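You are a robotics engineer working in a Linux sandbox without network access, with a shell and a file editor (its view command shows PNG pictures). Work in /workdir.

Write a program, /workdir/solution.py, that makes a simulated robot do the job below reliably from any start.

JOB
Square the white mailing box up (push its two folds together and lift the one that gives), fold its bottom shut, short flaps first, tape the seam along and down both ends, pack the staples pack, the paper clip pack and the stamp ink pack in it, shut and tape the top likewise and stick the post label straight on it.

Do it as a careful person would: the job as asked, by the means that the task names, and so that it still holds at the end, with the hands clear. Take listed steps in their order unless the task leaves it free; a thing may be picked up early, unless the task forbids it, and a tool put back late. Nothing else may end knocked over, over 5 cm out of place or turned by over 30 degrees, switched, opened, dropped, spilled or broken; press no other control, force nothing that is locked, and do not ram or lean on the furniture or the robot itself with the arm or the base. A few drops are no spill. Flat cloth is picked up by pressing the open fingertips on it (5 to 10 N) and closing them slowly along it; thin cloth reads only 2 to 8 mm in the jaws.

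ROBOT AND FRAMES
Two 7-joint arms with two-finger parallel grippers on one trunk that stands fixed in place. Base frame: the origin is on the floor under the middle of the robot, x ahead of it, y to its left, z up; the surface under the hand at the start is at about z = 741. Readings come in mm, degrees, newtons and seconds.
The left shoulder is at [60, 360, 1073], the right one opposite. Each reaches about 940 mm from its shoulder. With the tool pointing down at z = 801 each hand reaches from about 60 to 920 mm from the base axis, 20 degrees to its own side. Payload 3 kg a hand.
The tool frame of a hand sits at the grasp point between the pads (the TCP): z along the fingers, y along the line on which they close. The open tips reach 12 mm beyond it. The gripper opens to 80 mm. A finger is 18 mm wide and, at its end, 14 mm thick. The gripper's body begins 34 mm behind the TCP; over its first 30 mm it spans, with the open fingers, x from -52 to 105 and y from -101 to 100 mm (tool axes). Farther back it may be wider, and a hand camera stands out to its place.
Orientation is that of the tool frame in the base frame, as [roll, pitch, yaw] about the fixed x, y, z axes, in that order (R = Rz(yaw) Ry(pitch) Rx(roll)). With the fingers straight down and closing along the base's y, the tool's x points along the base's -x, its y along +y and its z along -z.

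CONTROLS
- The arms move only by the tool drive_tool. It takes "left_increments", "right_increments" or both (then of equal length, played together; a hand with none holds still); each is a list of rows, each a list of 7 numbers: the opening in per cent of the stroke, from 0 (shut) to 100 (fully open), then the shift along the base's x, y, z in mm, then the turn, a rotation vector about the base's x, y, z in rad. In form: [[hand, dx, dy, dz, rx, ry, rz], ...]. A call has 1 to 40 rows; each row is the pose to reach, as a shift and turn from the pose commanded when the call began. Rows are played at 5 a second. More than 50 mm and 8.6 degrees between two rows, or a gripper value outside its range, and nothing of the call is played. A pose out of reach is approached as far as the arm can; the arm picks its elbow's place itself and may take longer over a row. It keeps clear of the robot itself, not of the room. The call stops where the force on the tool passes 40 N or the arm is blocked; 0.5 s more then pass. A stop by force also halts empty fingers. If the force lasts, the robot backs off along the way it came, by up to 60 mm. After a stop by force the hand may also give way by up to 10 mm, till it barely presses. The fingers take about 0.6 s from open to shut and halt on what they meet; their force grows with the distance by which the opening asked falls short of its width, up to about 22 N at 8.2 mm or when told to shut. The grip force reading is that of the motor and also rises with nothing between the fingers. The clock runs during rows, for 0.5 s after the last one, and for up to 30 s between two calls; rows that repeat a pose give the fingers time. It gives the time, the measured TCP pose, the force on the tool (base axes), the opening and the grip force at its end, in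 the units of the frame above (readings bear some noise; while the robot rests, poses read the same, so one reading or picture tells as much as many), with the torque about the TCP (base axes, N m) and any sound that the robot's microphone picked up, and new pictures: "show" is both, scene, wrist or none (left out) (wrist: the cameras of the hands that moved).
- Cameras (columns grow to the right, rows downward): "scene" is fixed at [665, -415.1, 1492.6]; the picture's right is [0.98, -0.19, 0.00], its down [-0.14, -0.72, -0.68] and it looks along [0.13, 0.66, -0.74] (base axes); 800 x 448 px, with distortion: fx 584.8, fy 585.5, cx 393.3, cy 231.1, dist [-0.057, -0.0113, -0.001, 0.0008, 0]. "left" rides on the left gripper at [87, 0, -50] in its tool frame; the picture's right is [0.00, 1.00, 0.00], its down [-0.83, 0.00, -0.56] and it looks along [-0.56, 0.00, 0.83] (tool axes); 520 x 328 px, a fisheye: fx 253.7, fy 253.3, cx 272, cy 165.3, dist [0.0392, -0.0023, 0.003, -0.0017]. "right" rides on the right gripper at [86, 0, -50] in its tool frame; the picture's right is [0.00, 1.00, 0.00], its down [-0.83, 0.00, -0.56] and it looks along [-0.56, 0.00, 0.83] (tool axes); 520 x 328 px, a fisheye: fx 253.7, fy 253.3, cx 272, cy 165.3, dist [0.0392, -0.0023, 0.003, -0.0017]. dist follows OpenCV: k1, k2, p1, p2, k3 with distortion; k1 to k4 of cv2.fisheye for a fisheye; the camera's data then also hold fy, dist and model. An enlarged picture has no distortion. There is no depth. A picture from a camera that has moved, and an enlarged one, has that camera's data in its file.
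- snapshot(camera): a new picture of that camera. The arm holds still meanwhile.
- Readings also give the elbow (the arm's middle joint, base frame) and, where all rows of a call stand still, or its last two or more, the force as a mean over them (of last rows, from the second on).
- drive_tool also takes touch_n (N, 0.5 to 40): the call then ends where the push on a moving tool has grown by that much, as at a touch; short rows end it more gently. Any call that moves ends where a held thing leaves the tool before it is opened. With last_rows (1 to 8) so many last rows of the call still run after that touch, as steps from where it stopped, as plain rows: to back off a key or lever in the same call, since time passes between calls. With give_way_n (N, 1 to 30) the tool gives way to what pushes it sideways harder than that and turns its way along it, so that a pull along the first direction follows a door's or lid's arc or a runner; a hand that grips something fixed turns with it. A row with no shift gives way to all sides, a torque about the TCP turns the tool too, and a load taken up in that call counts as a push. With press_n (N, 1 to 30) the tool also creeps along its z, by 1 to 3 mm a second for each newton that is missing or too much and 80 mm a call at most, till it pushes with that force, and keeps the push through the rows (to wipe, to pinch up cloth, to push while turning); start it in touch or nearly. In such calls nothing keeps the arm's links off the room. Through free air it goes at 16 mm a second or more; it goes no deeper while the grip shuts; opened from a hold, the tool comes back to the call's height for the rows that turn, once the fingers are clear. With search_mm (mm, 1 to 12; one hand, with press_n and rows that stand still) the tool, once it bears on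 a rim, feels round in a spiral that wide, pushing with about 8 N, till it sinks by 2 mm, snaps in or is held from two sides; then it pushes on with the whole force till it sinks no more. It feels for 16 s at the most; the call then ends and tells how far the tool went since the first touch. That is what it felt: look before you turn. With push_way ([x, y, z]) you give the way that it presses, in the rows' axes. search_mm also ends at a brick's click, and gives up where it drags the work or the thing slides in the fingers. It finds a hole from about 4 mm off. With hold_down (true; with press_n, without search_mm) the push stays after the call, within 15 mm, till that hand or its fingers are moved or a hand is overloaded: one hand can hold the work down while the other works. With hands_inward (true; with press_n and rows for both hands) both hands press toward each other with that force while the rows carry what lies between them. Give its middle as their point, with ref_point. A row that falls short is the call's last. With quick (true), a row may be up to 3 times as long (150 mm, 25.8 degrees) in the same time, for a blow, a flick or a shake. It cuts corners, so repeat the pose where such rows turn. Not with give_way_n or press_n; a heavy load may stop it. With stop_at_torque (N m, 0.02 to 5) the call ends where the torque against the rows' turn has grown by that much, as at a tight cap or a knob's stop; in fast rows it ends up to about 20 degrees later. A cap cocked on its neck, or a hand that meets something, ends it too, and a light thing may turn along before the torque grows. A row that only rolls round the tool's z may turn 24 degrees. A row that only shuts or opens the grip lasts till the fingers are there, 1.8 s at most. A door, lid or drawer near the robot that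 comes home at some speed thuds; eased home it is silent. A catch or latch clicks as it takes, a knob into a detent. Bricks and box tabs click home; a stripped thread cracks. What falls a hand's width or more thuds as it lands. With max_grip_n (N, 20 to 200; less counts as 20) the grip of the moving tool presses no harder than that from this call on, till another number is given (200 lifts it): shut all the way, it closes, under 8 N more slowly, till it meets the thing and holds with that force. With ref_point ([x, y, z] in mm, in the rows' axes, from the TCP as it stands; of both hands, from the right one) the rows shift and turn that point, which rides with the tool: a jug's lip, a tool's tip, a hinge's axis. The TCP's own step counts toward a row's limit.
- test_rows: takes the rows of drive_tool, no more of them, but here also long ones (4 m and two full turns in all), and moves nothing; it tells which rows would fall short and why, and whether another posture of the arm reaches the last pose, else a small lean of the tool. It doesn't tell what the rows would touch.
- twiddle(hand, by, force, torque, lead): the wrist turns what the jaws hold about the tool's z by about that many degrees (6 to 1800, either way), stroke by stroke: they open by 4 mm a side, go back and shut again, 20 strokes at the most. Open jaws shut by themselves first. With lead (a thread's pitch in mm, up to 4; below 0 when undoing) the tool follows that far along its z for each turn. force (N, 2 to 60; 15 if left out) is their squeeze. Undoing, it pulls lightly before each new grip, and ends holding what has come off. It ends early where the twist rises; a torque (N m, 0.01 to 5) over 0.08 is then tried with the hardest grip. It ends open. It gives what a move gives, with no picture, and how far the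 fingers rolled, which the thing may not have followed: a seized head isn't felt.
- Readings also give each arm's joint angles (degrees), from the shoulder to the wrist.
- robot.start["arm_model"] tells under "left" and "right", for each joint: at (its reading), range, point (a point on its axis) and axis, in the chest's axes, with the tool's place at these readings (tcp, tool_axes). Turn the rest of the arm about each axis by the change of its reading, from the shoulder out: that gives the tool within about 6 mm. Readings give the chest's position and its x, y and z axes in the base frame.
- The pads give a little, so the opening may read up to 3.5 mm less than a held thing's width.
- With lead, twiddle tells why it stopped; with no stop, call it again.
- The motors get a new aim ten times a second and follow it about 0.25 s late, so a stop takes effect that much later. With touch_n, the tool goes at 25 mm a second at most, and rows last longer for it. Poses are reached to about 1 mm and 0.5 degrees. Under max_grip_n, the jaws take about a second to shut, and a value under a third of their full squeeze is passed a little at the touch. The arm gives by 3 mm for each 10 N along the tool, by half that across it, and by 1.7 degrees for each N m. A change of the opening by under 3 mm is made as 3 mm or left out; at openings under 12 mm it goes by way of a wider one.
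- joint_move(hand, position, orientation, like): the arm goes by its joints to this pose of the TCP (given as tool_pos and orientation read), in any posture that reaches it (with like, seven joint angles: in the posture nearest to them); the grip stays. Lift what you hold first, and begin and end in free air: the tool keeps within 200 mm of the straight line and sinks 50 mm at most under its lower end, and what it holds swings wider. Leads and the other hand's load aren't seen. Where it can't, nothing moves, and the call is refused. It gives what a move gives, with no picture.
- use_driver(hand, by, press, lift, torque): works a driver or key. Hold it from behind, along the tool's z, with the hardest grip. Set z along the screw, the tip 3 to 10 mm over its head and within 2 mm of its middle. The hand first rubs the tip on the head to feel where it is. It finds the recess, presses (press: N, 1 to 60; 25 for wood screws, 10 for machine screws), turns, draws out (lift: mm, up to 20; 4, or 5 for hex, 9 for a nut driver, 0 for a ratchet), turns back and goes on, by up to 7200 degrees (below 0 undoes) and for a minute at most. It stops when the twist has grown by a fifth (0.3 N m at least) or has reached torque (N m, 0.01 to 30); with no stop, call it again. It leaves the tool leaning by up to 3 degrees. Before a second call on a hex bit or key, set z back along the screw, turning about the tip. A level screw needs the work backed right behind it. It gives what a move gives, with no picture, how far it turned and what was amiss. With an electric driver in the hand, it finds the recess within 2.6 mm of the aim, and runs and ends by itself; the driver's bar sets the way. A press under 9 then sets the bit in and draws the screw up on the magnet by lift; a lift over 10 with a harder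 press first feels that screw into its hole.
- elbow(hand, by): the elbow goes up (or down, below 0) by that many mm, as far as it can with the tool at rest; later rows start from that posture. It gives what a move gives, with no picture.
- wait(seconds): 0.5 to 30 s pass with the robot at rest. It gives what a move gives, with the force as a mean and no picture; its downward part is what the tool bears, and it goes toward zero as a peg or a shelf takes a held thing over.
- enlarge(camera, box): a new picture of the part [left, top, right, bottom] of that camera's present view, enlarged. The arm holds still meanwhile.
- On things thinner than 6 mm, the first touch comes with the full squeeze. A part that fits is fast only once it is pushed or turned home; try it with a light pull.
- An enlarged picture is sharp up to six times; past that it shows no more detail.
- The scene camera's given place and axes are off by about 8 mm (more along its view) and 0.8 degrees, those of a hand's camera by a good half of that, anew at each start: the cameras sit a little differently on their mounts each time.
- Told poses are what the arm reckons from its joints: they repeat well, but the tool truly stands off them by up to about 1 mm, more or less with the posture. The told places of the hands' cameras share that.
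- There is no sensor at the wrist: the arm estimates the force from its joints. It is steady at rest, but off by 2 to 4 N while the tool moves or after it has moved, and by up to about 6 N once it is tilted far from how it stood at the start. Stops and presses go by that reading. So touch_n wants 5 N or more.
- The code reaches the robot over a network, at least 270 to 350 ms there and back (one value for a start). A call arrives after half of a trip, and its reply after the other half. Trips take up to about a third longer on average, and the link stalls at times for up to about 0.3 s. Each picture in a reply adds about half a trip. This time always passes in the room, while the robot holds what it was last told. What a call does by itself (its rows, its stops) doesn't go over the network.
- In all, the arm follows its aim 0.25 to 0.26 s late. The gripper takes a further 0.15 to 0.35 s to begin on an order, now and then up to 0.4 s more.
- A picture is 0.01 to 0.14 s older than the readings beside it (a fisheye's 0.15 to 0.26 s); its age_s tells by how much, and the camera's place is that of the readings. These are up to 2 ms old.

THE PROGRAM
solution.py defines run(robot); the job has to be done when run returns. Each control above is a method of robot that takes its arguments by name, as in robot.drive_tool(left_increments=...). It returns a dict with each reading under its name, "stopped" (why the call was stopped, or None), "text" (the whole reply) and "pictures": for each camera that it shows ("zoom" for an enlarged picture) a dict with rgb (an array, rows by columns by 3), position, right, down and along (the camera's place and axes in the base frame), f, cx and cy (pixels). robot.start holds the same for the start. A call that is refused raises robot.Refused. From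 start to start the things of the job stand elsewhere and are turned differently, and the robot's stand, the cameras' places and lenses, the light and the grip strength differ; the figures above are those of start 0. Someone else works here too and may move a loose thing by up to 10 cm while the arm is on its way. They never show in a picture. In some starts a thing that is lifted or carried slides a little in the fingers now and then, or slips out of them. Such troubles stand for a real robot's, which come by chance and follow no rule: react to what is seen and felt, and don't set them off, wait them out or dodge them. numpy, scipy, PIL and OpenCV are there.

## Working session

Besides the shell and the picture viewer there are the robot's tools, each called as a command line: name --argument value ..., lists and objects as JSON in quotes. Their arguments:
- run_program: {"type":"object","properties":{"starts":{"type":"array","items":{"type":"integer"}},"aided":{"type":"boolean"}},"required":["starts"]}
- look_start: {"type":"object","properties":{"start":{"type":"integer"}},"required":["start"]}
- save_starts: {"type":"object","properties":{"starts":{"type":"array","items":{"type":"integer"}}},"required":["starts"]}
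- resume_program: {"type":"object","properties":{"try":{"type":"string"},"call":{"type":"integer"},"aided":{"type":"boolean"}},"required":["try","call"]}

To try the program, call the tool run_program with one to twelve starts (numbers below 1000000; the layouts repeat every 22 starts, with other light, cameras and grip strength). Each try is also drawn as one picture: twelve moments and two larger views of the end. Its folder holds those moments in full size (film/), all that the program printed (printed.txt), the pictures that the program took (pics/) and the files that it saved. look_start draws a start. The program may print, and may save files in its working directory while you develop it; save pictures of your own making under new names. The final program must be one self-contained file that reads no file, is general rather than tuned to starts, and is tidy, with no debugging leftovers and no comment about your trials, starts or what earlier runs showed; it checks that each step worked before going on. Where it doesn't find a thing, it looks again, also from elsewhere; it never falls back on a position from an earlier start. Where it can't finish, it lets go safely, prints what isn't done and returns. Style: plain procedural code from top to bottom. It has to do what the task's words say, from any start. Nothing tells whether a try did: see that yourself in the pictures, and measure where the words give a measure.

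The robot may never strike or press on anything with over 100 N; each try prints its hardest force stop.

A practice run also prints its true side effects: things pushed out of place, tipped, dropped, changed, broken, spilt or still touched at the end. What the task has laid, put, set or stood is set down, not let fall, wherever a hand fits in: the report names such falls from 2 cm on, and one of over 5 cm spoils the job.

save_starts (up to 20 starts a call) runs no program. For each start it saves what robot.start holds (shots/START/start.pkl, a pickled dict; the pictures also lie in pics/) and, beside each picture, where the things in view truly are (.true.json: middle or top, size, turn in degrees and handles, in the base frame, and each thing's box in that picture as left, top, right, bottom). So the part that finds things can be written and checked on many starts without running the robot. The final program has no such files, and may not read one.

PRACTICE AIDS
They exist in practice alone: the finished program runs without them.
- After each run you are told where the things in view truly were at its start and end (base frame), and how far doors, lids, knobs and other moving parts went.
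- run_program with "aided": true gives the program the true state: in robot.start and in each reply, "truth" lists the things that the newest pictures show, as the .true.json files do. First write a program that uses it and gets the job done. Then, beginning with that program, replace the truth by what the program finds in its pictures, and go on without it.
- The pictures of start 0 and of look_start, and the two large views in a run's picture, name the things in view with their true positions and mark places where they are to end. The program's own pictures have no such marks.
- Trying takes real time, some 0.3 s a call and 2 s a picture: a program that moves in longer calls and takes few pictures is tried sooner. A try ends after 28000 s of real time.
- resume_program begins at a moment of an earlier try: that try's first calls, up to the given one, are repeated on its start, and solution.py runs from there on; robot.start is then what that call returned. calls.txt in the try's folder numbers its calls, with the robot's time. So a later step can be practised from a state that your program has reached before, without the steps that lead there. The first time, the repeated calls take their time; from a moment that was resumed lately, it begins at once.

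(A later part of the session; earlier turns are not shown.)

```bash
cd /workdir && ls -la . p src exp
```

```text
.:
total 124
drwxr-xr-x 11 agent agent  4096 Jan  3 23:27 .
drwxr-xr-x 22 root  root   4096 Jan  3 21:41 ..
drwxr-xr-x  2 agent agent  4096 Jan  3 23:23 __pycache__
drwxr-xr-x  2 agent agent  4096 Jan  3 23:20 exp
-rw-r--r--  1 agent agent   701 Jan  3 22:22 ikfit.py
-rw-r--r--  1 agent agent  1001 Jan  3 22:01 k1.py
-rw-r--r--  1 agent agent   937 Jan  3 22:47 k2.py
-rw-r--r--  1 agent agent  1218 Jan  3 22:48 k3.py
-rw-r--r--  1 agent agent  1562 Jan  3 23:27 k4.py
-rwxr-xr-x  1 agent agent   117 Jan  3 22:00 mk.sh
-rw-r--r--  1 agent agent   787 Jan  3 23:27 o2.py
-rw-r--r--  1 agent agent  1716 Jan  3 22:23 off.py
drwxr-xr-x  2 agent agent  4096 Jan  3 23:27 p
drwxr-xr-x  2 agent agent  4096 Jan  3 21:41 pics
-rwxr-xr-x  1 agent agent   143 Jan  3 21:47 pr.sh
-rw-r--r--  1 agent agent  3642 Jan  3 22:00 rooms.pkl
drwxr-xr-x 51 agent agent  4096 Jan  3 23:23 runs
drwxr-xr-x 24 agent agent  4096 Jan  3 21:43 shots
-rw-r--r--  1 agent agent 23116 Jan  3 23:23 solution.py
drwxr-xr-x  2 agent agent  4096 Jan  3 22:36 src
drwxr-xr-x  3 agent agent  4096 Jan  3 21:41 start0
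-rw-r--r--  1 agent agent   775 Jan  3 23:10 t.py
-rw-r--r--  1 agent agent  1526 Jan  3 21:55 tile.py
drwxr-xr-x  2 agent agent  4096 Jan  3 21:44 v

exp:
total 100
drwxr-xr-x  2 agent agent 4096 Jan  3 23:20 .
drwxr-xr-x 11 agent agent 4096 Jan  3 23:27 ..
-rw-r--r--  1 agent agent 1890 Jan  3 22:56 c.py
-rw-r--r--  1 agent agent  494 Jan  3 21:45 e1.py
-rw-r--r--  1 agent agent 1221 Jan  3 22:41 e10.py
-rw-r--r--  1 agent agent  806 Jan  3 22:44 e11.py
-rw-r--r--  1 agent agent  606 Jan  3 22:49 e12.py
-rw-r--r--  1 agent agent  616 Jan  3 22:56 e13.py
-rw-r--r--  1 agent agent  646 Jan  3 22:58 e14.py
-rw-r--r--  1 agent agent  575 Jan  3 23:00 e15.py
-rw-r--r--  1 agent agent 1411 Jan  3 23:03 e16.py
-rw-r--r--  1 agent agent 2044 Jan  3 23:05 e17.py
-rw-r--r--  1 agent agent 2860 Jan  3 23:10 e18.py
-rw-r--r--  1 agent agent 2115 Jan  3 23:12 e19.py
-rw-r--r--  1 agent agent 2113 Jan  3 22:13 e2.py
-rw-r--r--  1 agent agent  801 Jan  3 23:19 e20.py
-rw-r--r--  1 agent agent 1719 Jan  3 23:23 e21.py
-rw-r--r--  1 agent agent 1738 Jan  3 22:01 e3.py
-rw-r--r--  1 agent agent 1185 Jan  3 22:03 e4.py
-rw-r--r--  1 agent agent 2305 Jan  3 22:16 e5.py
-rw-r--r--  1 agent agent  912 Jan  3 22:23 e6.py
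-rw-r--r--  1 agent agent  856 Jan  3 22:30 e7.py
-rw-r--r--  1 agent agent 1026 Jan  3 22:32 e8.py
-rw-r--r--  1 agent agent 1127 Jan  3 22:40 e9.py
-rw-r--r--  1 agent agent 1416 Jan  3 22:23 kin_old.py

p:
total 36
drwxr-xr-x  2 agent agent 4096 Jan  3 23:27 .
drwxr-xr-x 11 agent agent 4096 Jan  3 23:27 ..
-rw-r--r--  1 agent agent 5171 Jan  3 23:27 1base.py
-rw-r--r--  1 agent agent 8245 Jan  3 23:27 2kin.py
-rw-r--r--  1 agent agent 6762 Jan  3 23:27 3ways.py

src:
total 32
drwxr-xr-x  2 agent agent 4096 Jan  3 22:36 .
drwxr-xr-x 11 agent agent 4096 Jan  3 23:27 ..
-rw-r--r--  1 agent agent 4854 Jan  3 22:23 base.py
-rw-r--r--  1 agent agent 6991 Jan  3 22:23 dev.py
-rw-r--r--  1 agent agent 7662 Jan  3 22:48 kin.py
```

```bash
cd /workdir && cat p/1base.py p/2kin.py
```

```text
import numpy as np
import cv2
from scipy.spatial.transform import Rotation
from scipy.spatial.distance import cdist
from scipy.optimize import least_squares

HANDS = ("left", "right")
SIDE = {"left": 1, "right": -1}
X, Y, Z = np.eye(3)
TIP = (9, 0, 12)                                  # the fingertips' edge on the camera's side
HALF_L, HALF_W, HALF_H, FLAP = 110, 75.5, 50.5, 75    # the box: inside length and width, long flaps' hinges, flaps
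LABEL_SIDE = 42                                   # from the seam to the label's middle
S = {}                                            # all that is known of the robot and the room


class Trouble(Exception):
    """A step that cannot be done."""


def sin(deg):
    return np.sin(np.radians(deg))


def cos(deg):
    return np.cos(np.radians(deg))


def heading(v):
    return np.degrees(np.arctan2(v[1], v[0]))


def unit(v):
    v = np.asarray(v, float)
    return v / np.linalg.norm(v)


def rot(axis, deg):
    return Rotation.from_rotvec(unit(axis) * np.radians(deg)).as_matrix()


def rotvec(R):
    return Rotation.from_matrix(R).as_rotvec()


def frame(p=(0, 0, 0), R=np.eye(3)):
    T = np.eye(4)
    T[:3, :3], T[:3, 3] = R, p
    return T


def inv(T):
    return frame(-T[:3, :3].T @ T[:3, 3], T[:3, :3].T)


def at(T, p):
    return np.asarray(p, float) @ T[:3, :3].T + T[:3, 3]


def tool(p, z, x):
    """A tool pose: fingers along z, the camera's side as near to x as can be."""
    z = unit(z)
    y = unit(np.cross(z, x))
    return frame(p, np.column_stack([np.cross(y, z), y, z]))


def shifted(T, d):
    return frame(T[:3, 3] + d, T[:3, :3])


def turned(T, axis, deg, about):
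    R = rot(axis, deg)
    return frame(about + R @ (T[:3, 3] - about), R @ T[:3, :3])


def measured(hand):
    r = S["last"]
    return frame(r[hand + "_tool_pos"], Rotation.from_euler("xyz", r[hand + "_orientation"], degrees=True).as_matrix())


def force(hand):
    return np.array(S["last"][hand + "_wrist_force"], float)


def width(hand):
    return S["last"][hand + "_gripper_width"]


def note(reply):
    S["last"].update(reply)
    return reply


def begin(robot):
    S.update(robot=robot, last=dict(robot.start), model=robot.start.get("arm_model"), chest=robot.start["chest position"])
    S.update(solids={}, load={})
    S["aim"] = {h: measured(h) for h in HANDS}
    S["grip"] = {h: width(h) for h in HANDS}


def between(A, B, t):
    w = rotvec(B[:3, :3] @ A[:3, :3].T)
    return frame(A[:3, 3] + t * (B[:3, 3] - A[:3, 3]), Rotation.from_rotvec(t * w).as_matrix() @ A[:3, :3])


def gap(A, B):
    return np.linalg.norm(A[:3, 3] - B[:3, 3]), np.degrees(np.linalg.norm(rotvec(B[:3, :3] @ A[:3, :3].T)))


def pieces(ways, step, turn):
    """Cut ways that are played together into rows of at most that step and turn."""
    legs = max(len(w) for w in ways)
    ways = [w + w[-1:] * (legs - len(w)) for w in ways]
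    rows = [[] for w in ways]
    for i in range(legs - 1):
        n = max(1, int(np.ceil(np.max([np.divide(gap(w[i], w[i + 1]), (step, turn)) for w in ways]) - 1e-6)))
        for w, row in zip(ways, rows):
            row += [between(w[i], w[i + 1], (k + 1) / n) for k in range(n)]
    return rows


def move(ways, step=30.0, turn=6.0, **options):
    """Drive one or both hands through their lists of poses; gives all that the robot told meanwhile."""
    poses = dict(zip(ways, pieces([[S["aim"][hand]] + list(w) for hand, w in ways.items()], step, turn)))
    told = ""
    for first in range(0, max(map(len, poses.values())), 40):
        rows = {}
        for hand in ways:
            A, part = S["aim"][hand], poses[hand][first:first + 40]
            rows[hand + "_increments"] = [np.r_[np.clip(S["grip"][hand] / 0.8, 0, 100), T[:3, 3] - A[:3, 3],
                                                rotvec(T[:3, :3] @ A[:3, :3].T)].tolist() for T in part]
        reply = note(S["robot"].drive_tool(**rows, **options))
        told += reply["text"]
        S["aim"].update({hand: poses[hand][first:first + 40][-1] for hand in ways})
        short = "out of reach" in told or "would meet" in told
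        if reply["stopped"] or short:
            S["aim"].update({hand: measured(hand) for hand in (HANDS if reply["stopped"] else ways)})
            if short or "touch_n" not in options:
                raise Trouble(reply["stopped"] or "a hand fell short of its way")
            break
    return told


def go(hand, *poses, **options):
    return move({hand: poses}, **options)


def part(ways, first, last=None):
    return {hand: way[first:last] or way[-1:] for hand, way in ways.items()}


def placed(F, ways):
    return {hand: [F @ T for T in way] for hand, way in ways.items()}


def grip(hand, mm):
    if abs(S["grip"][hand] - mm) > 1:
        S["grip"][hand] = mm
        go(hand, S["aim"][hand])
    return width(hand)


def wait(seconds):
    note(S["robot"].wait(seconds=seconds))


def touch_down(hand, depth):
    """Lower the hand till it touches; gives its pose there."""
    go(hand, shifted(S["aim"][hand], -depth * Z), step=2, touch_n=6)
    if not S["last"]["stopped"]:
        raise Trouble("the %s hand felt nothing under it" % hand)
    return measured(hand)


def chain(hand, Q):
    """Tool poses, joint points and joint axes for rows of joint angles (degrees)."""
    m = S["model"][hand]
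    Q = np.radians(np.atleast_2d(Q) - m["at"])
    R, t = np.tile(np.eye(3), (len(Q), 1, 1)), np.tile(np.array(S["chest"], float), (len(Q), 1))
    points, axes = [], []
    for p, a, angle in zip(np.array(m["point"], float), map(unit, m["axis"]), Q.T[:, :, None, None]):
        points.append(R @ p + t)
        axes.append(R @ a)
        K = np.cross(np.eye(3), a)
        R = R @ (np.eye(3) + np.sin(angle) * K + (1 - np.cos(angle)) * (K @ K))
        t = points[-1] - R @ p
    T = np.tile(np.eye(4), (len(Q), 1, 1))
    T[:, :3, :3], T[:, :3, 3] = R, t
    return T @ tool(m["tcp"], m["tool_axes"][2], m["tool_axes"][0]), np.stack(points, 1), np.stack(axes, 1)


def solve(hand, goal, Q, rounds=4):
    """Joint angles for a tool pose, by least steps from each row of Q, and by how much they miss it."""
    low, high = np.array(S["model"][hand]["range"]).T
    Q = np.atleast_2d(Q).astype(float)
    for i in range(rounds + 1):
        T, points, axes = chain(hand, Q)
        miss = np.hstack([(goal[..., :3, 3] - T[:, :3, 3]) / 300, rotvec(goal[..., :3, :3] @ T[:, :3, :3].transpose(0, 2, 1))])
        size = np.linalg.norm(miss, axis=1)
        if i == rounds:
            return Q, size * 300
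        Jt = np.concatenate([np.cross(axes, T[:, None, :3, 3] - points) / 300, axes], 2)
        step = Jt @ np.linalg.solve(Jt.transpose(0, 2, 1) @ Jt + 0.003 * np.eye(6), miss[..., None])
        Q = np.clip(Q + np.degrees(step[..., 0]) * np.minimum(1, 0.4 / (size + 1e-9))[:, None], low, high)


HAND_BALLS = np.array([(0, y, z, r) for y in (-80, -40, 0, 40, 80) for z, r in ((-56, 22), (-88, 27))]
                      + [(-38, 0, -62, 19), (93, 0, -65, 22), (55, 0, -85, 15), (0, 0, -135, 48), (0, 0, -195, 50),
                         (0, 0, -250, 50)], float)


def hand_balls(hand):
    half = S["grip"][hand] / 2
    fingers = [(0, s * (half + y), z, r) for s in (-1, 1) for y, z, r in ((7, 2, 10), (12, -22, 14))]
    return np.vstack([HAND_BALLS, fingers, *S["load"].get(hand, [])])


def balls(hand, Q):
    """The arm, its hand and the hand's load as balls: their middles for each row of Q, and their radii."""
    T, points, axes = chain(hand, Q)
    own = hand_balls(hand)
    elbow, wrist, along = points[:, 3], points[:, 5], axes[:, 4]
    along = along * np.sign(np.sum(along * (wrist - elbow), 1, keepdims=True))
    arm = [elbow + 52 * axes[:, 3], elbow - 52 * axes[:, 3], points[:, 2], (points[:, 1] + points[:, 2]) / 2,
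           wrist - 300 * along, wrist - 200 * along, wrist - 100 * along, wrist + 35 * axes[:, 5], wrist - 35 * axes[:, 5]]
    middles = np.concatenate([np.stack(arm, 1), own[:, :3] @ T[:, :3, :3].transpose(0, 2, 1) + T[:, None, :3, 3]], 1)
    return middles, np.r_[np.full(len(arm), 60.0), own[:, 3]]


def block(T, low, high):
    """A cuboid, as the frame at its middle and its half sizes."""
    return T @ frame(np.add(low, high) / 2), np.subtract(high, low) / 2


def distance(P, blocks):
    """From each point to the nearest of the blocks; below zero inside one."""
    least = np.full(np.shape(P)[:-1], 1e3)
    for T, half in blocks:
        d = np.abs(at(inv(T), P)) - half
        least = np.minimum(least, np.linalg.norm(np.maximum(d, 0), axis=-1) + np.minimum(d.max(-1), 0))
    return least


def solids(*without):
    return [b for name, blocks in S["solids"].items() if name not in without for b in blocks]


def clearance(hand, Q):
    """For each row of Q, the least distance to the things of the room and to the other arm."""
    other = HANDS[hand == "left"]
    (P, r), (P2, r2) = balls(hand, Q), balls(other, joints(other))
    apart = (cdist(P.reshape(-1, 3), P2[0]) - r2).min(1).reshape(len(P), -1) - 10
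    return (np.minimum(distance(P, solids()), apart) - r).min(1)


def joints(hand):
    return np.array(S["last"][hand + "_joint angles"], float)


def postures(hand, way, places, blocks, count):
    """For each place of a way, joint angles from which to begin it, and the room that the arm keeps along it."""
    low, high = np.array(S["model"][hand]["range"]).T
    share = np.random.default_rng(0).uniform([.3, .55, .25, .4, .15, .25, .1], [.7, .85, .75, .75, .85, .7, .9], (count - 1, 7))
    Q = np.tile(np.vstack([joints(hand), low + (high - low) * share]), (len(places), 1))
    F = np.repeat(places, count, axis=0)
    first = Q = solve(hand, F @ way[0], Q, 30)[0]
    room = np.full(len(Q), 1e3)
    for T in pieces([way[:1] + way], 60, 12)[0]:
        Q, miss = solve(hand, F @ T, Q, 3)
        P, r = balls(hand, Q)
        room = np.minimum.reduce([room, np.minimum(Q - low, high - Q).min(1), Q[:, 3] - 27, np.where(miss > 1, -miss, 1e3),
                                  ((distance(P[:, :9], blocks) - r[:9]).min(1) - 5) / 2.5])
    return first.reshape(-1, count, 7), room.reshape(-1, count)


def posture(hand, way):
    """The joint angles at the first pose from which the arm follows the way with most room, and that room."""
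    (first,), (room,) = postures(hand, way, [np.eye(4)], solids(), 80)
    best = np.argmax(np.minimum(room, 15 + 0.3 * (np.minimum(room, 35) - 15)) - 0.02 * np.linalg.norm(first - joints(hand), axis=1))
    return first[best], room[best]


def route(hand, goal, seed=0):
    """Joint angles to pass on a clear way to the goal."""
    low, high = np.array(S["model"][hand]["range"]).T
    here = joints(hand)
    rng = np.random.default_rng(seed)
    t = np.linspace(0, 1, 14)[:, None]
    ends = clearance(hand, [here, goal]).min()

    def worth(vias):
        stops = np.concatenate([np.tile(here, (len(vias), 1, 1)), vias, np.tile(goal, (len(vias), 1, 1))], 1)
        Q = (stops[:, :-1, None] + t * np.diff(stops, axis=1)[:, :, None]).reshape(-1, 7)
        free = clearance(hand, Q).reshape(len(vias), -1)
        path = chain(hand, Q)[0][:, :3, 3].reshape(len(vias), -1, 3)
        length = np.linalg.norm(np.diff(stops, axis=1), axis=2).sum(1) + np.linalg.norm(np.diff(path, axis=1), axis=2).sum(1) / 2
        return -np.mean(np.maximum(50 - free, 0)**2, 1) - 30 * np.maximum(25 - free.min(1), 0) - 0.3 * length, free.min(1)

    def raised(q):
        T, out = chain(hand, q)[0][0], Y if hand == "left" else -Y
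        steps = (0 * Z, 80 * Z, 180 * Z, 280 * Z, 150 * (Z - X), 100 * Z + 150 * out)
        return [solve(hand, shifted(T, d), q, 10)[0][0] for d in steps]

    vias = here + np.array([[1 / 3], [2 / 3]]) * (goal - here)
    if not seed and worth(vias[None])[1][0] > min(35, ends - 1):
        return [goal]
    tries = np.clip([vias] + [[a, b] for b in raised(goal) for a in raised(here)], low + 5, high - 5)
    for spread in (16, 8, 0):
        score, free = worth(tries)
        best = np.argmax(score + seed * rng.normal(0, 30, len(score)))
        vias = tries[best]
        tries = np.clip(vias + rng.normal(0, spread, (40, 2, 7)) * np.linspace(0, 1, 40)[:, None, None], low + 5, high - 5)
    print("route", vias, "free %.0f ends %.0f" % (free[best], ends))  # DEV
    if free[best] < min(10, ends - 2):
        raise Trouble("no clear way for the %s arm" % hand)
    return [*vias, goal]


def travel(hand, way):
    """Bring the hand through free air to the first pose of a way, in a posture that suits the rest of it."""
    goal, room = posture(hand, way)
    print("travel", hand, goal, "room %.0f" % room)  # DEV
    if room < -3:
        raise Trouble("the %s arm cannot reach its work" % hand)
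    for seed in range(4):
        try:
            for stop in route(hand, goal, seed):
                here = joints(hand)
                far = np.abs(stop - here)
                for q in np.linspace(here, stop, int(far[:6].max() / 50) + 2)[1:] if far.max() > 3 else []:
                    T = chain(hand, q)[0][0]
                    angles = Rotation.from_matrix(T[:3, :3]).as_euler("xyz", degrees=True)
                    note(S["robot"].joint_move(hand=hand, position=T[:3, 3].tolist(), orientation=angles.tolist(), like=q.tolist()))
                    S["aim"][hand] = T
            return go(hand, way[0])
        except S["robot"].Refused as e:
            print("refused", e, q)  # DEV
    raise Trouble("no clear way for the %s arm" % hand)
```

```bash
cd /workdir && cat p/3ways.py && cat o2.py k4.py mk.sh tile.py pr.sh
```

```text
def finger(hand, point, lean, spot, camera):
    """A hand that leans out to its own side, with a spot of its own at a point (ahead, outward, up)."""
    out = SIDE[hand] * Y
    T = tool(0 * Z, -out * sin(lean) - Z * cos(lean), camera[0] * X + camera[1] * (out * cos(lean) - Z * sin(lean)))
    return shifted(T, np.multiply(point, [1, SIDE[hand], 1]) - at(T, spot))


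def opening_ways():
    """Push the folds together and raise the right one; the origin lies under the wall that stays on the table."""
    def near(push, lean=0, up=1):
        return finger("left", (0, HALF_L - push + 18 * cos(lean), up), lean, TIP, (0, 1))

    def far(angle, push, up=0):
        return finger("right", (0, HALF_L + 150 * cos(angle) - push, up + max(1, 150 * sin(angle) - 4 - angle / 20)), 0, TIP, (0, -1))

    stages = ((0, -10, 0), (0, 13, 0), (6, 13, 0), (12, 10, 0), (20, 7, 0), (30, 5, 0), (40, 4, 0), (50, 3, 6), (60, 2, 14),
              (72, 1, 24), (60, 1, 14), (50, 0, 6), (40, 0, 0), (30, -1, 0), (22, -4, 0), (20, -15, 0))
    return {"left": [near(-10, 0, 80)] + [near(push, lean) for angle, push, lean in stages] + [near(-15, 0, 120)],
            "right": [far(0, -10, 80)] + [far(angle, push) for angle, push, lean in stages] + [far(20, -25, 100)]}


def corner(hand, angle, out, up, lean=20):
    """The jaws, 40 mm open, astride the upper fold of the lying tube whose side wall stands at that angle."""
    point = (0, HALF_L + 150 * cos(angle) + out - 37.6, 150 * sin(angle) + 6 + up)
    return finger(hand, point, lean, (0, -20 * SIDE[hand], 12), (-1, 0))


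def squaring_ways(start):
    """Raise the side wall from its angle to upright against the left hand, then lean it over to its stop."""
    def near(push, lean, up=1):
        return finger("left", (0, HALF_L - push + 18 * cos(lean), up), lean, TIP, (0, 1))

    stages = [(start, 15, 2, 0, -6)] + [k for k in (
        (30, -3, 2, 0, 2), (40, -4, 2, 0, 2), (50, -4, 2, 6, 2), (60, -3, 1, 14, 2), (70, -2, -2, 22, 2), (78, -2, -9, 27, 2),
        (84, -1, -11, 27, -6), (90, 0, -11, 27, -14)) if k[0] > start + 2]
    return {"left": [near(-6, 0, 70)] + [near(k[4], k[3]) for k in stages] + [near(-50, 27, 50), near(-190, 15, 210)],
            "right": [corner("right", start, 15, 60)] + [corner("right", *k[:3]) for k in stages]}


def leaning_way():
    return [corner("right", *k) for k in ((100, 1, -10, 18), (110, 2, -7, 10), (120, 3, -5, 3), (130, 3, -3, 0), (138, 3, -3, 0))]


def rolling_ways(half, before, after, first, shift=np.eye(4)):
    """Clamp the box between both hands and tip it a quarter turn away; the clamp's height goes from before to after."""
    def clamp(hand, angle, out, up):
        T = turned(finger(hand, (0, half + out, 0), 75, TIP, (0, -1)), Y, first + angle, 0 * Z)
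        return between(np.eye(4), shift, angle / 90) @ shifted(T, (before * cos(angle) + after * sin(angle) + up) * Z)

    stages = [(0, 50, 30), (0, 20, 0), (0, -5, 0)] + [(a, -5, 6) for a in range(0, 91, 6)] + [(90, -5, 0), (90, 20, 0), (90, 50, 40)]
    return {hand: [clamp(hand, *k) for k in stages] for hand in HANDS}


def short_flap_ways(rim, angle):
    """Each hand's inner finger folds a short flap in and on, down into the box, to that angle."""
    points = ((-45, 100), (-25, 48), (0, 42), (15, 28), (24, 10), (26, -5), (26, -18), (20, -28), (35 * sin(angle), 35 * cos(angle)),
              (24, -24), (28, -5), (26, 20), (5, 90))
    return {hand: [finger(hand, (0, HALF_L + 1.5 - d, rim - 3.5 + h), 15, (0, -40 * SIDE[hand], 12), (-1, 0)) for d, h in points]
            for hand in HANDS}


def long_flap_ways(rim, start):
    """Push both long flaps from outside, from their angle down to shut, and let them rise again."""
    def push(hand, angle, r, off):
        point = (0, HALF_W + 1.5 - r * sin(angle) + off * cos(angle), rim + r * cos(angle) + off * sin(angle))
        return finger(hand, point, max(62, 12 - angle), (-9 if angle > -20 else 9, 0, 12), (0, -1))

    start = min(start, 20)
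    stages = [(start, 50, 14)] + [(a, 50 - max(a, 0) / 9, 1.5 - max(a, 0) / 30) for a in range(-60, 91, 15) if a > start]
    stages += [(70, 42, 1.5), (50, 45, 1.5), (20, 50, 10), (20, 70, 50)]
    return {hand: [shifted(push(hand, *stages[0]), 50 * SIDE[hand] * Y)] + [push(hand, *k) for k in stages] for hand in HANDS}


def spreading_ways(rim, angle):
    """Pull both long flaps outward from inside, to that angle, and let them rise again."""
    def pull(hand, a, r, off):
        return finger(hand, (0, HALF_W + 1.5 + r * sin(a) - off * cos(a), rim + r * cos(a) + off * sin(a)), 15, TIP, (0, 1))

    out = [(a, 48, 0) for a in np.linspace(15, angle, 7)]
    return {hand: [pull(hand, *k) for k in [(0, 105, 20), (0, 48, 20)] + out + out[-2:0:-1] + [(10, 105, 0)]] for hand in HANDS}


def holding_ways(top):
    """The left hand on the shut flaps: first astride the seam, then at the left edge."""
    astride = [tool((-50, 0, top + 13.4 + h), rot(Y, -10) @ -Z, -X) for h in (85, 50, -14)]
    return astride, [finger("left", (0, y, top + h), 25, TIP, (0, 1)) for y, h in ((150, 50), (71, 20), (71, -14))]


def taping_way(top):
    """The gun's poses: up the far end and over the first part of the seam, then on and down the near end."""
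    def gun(x, z, tilt):
        u = X * sin(tilt) - Z * cos(tilt)
        return frame((x, 0, top + z), np.column_stack([u, np.cross(-Y, u), -Y]))

    end = HALF_L + 3
    first = [(end + 20, 50, 5), (end + 28, 15, 0), (end + 28, -58, 0), (end + 6, -58, 0)]
    first += [(end + r * cos(a), r * sin(a), 0) for a, r in ((0, 6), (30, 8), (60, 8), (90, 7))] + [(36, 6, 0)]
    second = [(-40, 6, 6), (10 - end, 7, 8)]
    second += [(-end - r * cos(a), r * sin(a), t) for a, r, t in ((90, 8, 12), (67, 9, 25), (45, 10, 40), (22, 9, 52), (0, 7, 58))]
    second += [(-end - 6, -56, 58), (-end - 6, -56, 45)]
    cut = [(-end - 6, -56, t) for t in (39, 35, 31)]
    return [[gun(*k) for k in part] for part in (first, second, cut, [(-end - 45, -56, 40), (-end - 45, 40, 20)])]


def label_pinch(x, z, slope, ahead=0):
    """The right jaws, one above the other, pointing along x and down; the point lies so far ahead of their tips."""
    T = tool(0 * Z, rot(Y, slope) @ X, -Y)
    return shifted(T, (x, 0, z) - at(T, (0, 0, 12 + ahead)))


def labelling_ways(top):
    """The right hand lays the label from its far end back, the left one pins that end down."""
    spot = frame((0, LABEL_SIDE, top))
    lay = [spot @ label_pinch(49 - 66 * cos(a), 66 * sin(a), 50, 20.5) for a in range(60, -1, -10)]
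    pin = spot @ frame((33, 18, 0), rot(Z, -20)) @ finger("left", (0, 0, 0), 35, (9, -32, 12), (0, 1))
    return {"left": [shifted(pin, d) for d in ((0, 60, 45), 15 * Z, -7 * Z)], "right": [shifted(lay[0], 50 * Z)] + lay}
import os; os.environ['OMP_NUM_THREADS']='1'; os.environ['OPENBLAS_NUM_THREADS']='1'
import json,glob,pickle,sys,time
for f in sorted(glob.glob('/workdir/p/[0-9]*.py')): exec(compile(open(f).read(),f,'exec'))
np.set_printoptions(precision=1, suppress=True, linewidth=200)
_o=open('/workdir/off.py').read(); exec(_o[_o.index('def load'):_o.index("exec(open('/workdir/src/kin")])
_dv=open('/workdir/src/dev.py').read(); exec(_dv[_dv.index('ROOMS='):_dv.index('def solid')])
_d=start(9); S.update(model=_d['arm_model'],chest=_d['chest position'],solids={},load={},grip={'left':60,'right':60},last=dict(_d))
def devroom(i):
    Rm=S["room"]=np.array(ROOMS[i])
    S["solids"]={"table":[block(Rm,[530,-640,-40],[1300,555,0])],"wall":[block(Rm,[-900,540,-800],[1500,900,1500])]}
    return Rm
exec(open('o2.py').read())
from multiprocessing import Pool
HG=tool([-182,33,0],-Z,-X)
def thin(w): return w[::2]+w[-1:]
def deep():
    out=[]
    for top in (178,104):
        t=taping_way(top); out.append(("tape%d"%top,"right",[T@HG for T in thin(t[0]+t[1]+t[2])]))
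    a,b=holding_ways(104); out+=[("hold","left",a),("side","left",b)]
    for h in HANDS: out+=[("lab"+h[0],h,thin(labelling_ways(104)[h])),("long"+h[0],h,thin(long_flap_ways(102.5,-60)[h])),("roll"+h[0],h,thin(rolling_ways(78.5,126,114,-45)[h])),("roll2"+h[0],h,thin(rolling_ways(78.5,114,75,-60)[h]))]
    return out
def wide():
    out=[("lean","right",leaning_way())]
    for h in HANDS: out+=[("open"+h[0],h,thin(opening_ways()[h])),("sq"+h[0],h,thin(squaring_ways(27)[h])),("up"+h[0],h,thin(rolling_ways(113,95,125.5,-45)[h])),("short"+h[0],h,thin(short_flap_ways(102.5,155)[h]))]
    return out
def f(a):
    i,kind=a; Rm=devroom(i); W=deep() if kind=="deep" else wide()
    C=[(x,y,p) for x in (600,640) for y in (-120,-60,0,60) for p in (-30,-20,-10,0,10)]
    P=[]
    for x,y,p in C:
        c=at(Rm,[x,y,0]); P.append(frame(c,rot(Z,heading(c)+p)))
    R=np.array([postures(h,w,P,solids(),16)[1].max(1) for n,h,w in W])
    s="%s %d mid %d\n"%(kind,i,at(inv(Rm),[640,0,0])[1])
    for k in range(0,20,5):
        s+="  y%4d "%C[k][1]+" | ".join(" ".join("%4d %-7s"%(R[:,j].min(),W[R[:,j].argmin()][0]) for j in range(k+o,k+o+5)) for o in (0,20))+"\n"
    return s
t=time.time()
print("".join(Pool(2).map(f,[(i,k) for k in ("deep","wide") for i in (9,10,8,7,17,21)])),time.time()-t)
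#!/bin/bash
cd /workdir; cat src/base.py src/kin.py src/dev.py "$@" > solution.py; python3 -m py_compile solution.py
import sys,glob,cv2,numpy as np,os
# usage: tile.py [-r run] [-c cols] [-w width] patterns...
a=sys.argv[1:]; run=sorted(glob.glob('/workdir/runs/*'),key=lambda p:int(os.path.basename(p).split('_')[0]))[-1]; cols=2; W=800; out='a'
while a and a[0] in('-r','-c','-w','-o'):
    if a[0]=='-r': run=glob.glob('/workdir/runs/%03d_*'%int(a[1]))[0]
    if a[0]=='-c': cols=int(a[1])
    if a[0]=='-w': W=int(a[1])
    if a[0]=='-o': out=a[1]
    a=a[2:]
fs=[]
for p in a or ['*']:
    if p=='film': fs+=sorted(glob.glob(run+'/film/*.png'))
    elif p.startswith('/'): fs+=sorted(glob.glob(run+p))
    elif ':' in p:
        lo,hi=p.split(':'); fs+=[f for f in sorted(glob.glob(run+'/pics/*.png'))][int(lo) if lo else None:int(hi) if hi else None]
    else: fs+=[f for f in sorted(glob.glob(run+'/pics/*'+p+'*.png')) if '/000_' not in f]
m0=cv2.imread(fs[0]); H=int(W*m0.shape[0]/m0.shape[1]); ims=[]
for f in fs:
    m=cv2.imread(f); J=f[:-4]+".json"; m=m[::-1,::-1] if os.path.exists(J) and __import__("json").load(open(J))["down"][2]>0.3 else m; s=min(W/m.shape[1],H/m.shape[0]); m=cv2.resize(m,None,fx=s,fy=s,interpolation=cv2.INTER_AREA if s<1 else cv2.INTER_CUBIC)
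    c=np.zeros((H,W,3),np.uint8); c[:m.shape[0],:m.shape[1]]=m[:H,:W]; c=(255*(c/255.)**0.8).astype(np.uint8); cv2.putText(c,os.path.basename(f)[:-4],(4,16),0,0.5,(0,255,255),1); ims.append(c)
while len(ims)%cols: ims.append(ims[0]*0)
cv2.imwrite('/workdir/v/%s.png'%out,np.vstack([np.hstack(ims[i:i+cols]) for i in range(0,len(ims),cols)])); print(run,len(fs))
#!/bin/bash
d=$(ls -d /workdir/runs/* | sort -t/ -k4 -n | tail -${1:-1}); for x in $d; do echo "== $x"; cut -c1-${2:-260} $x/printed.txt; done
```

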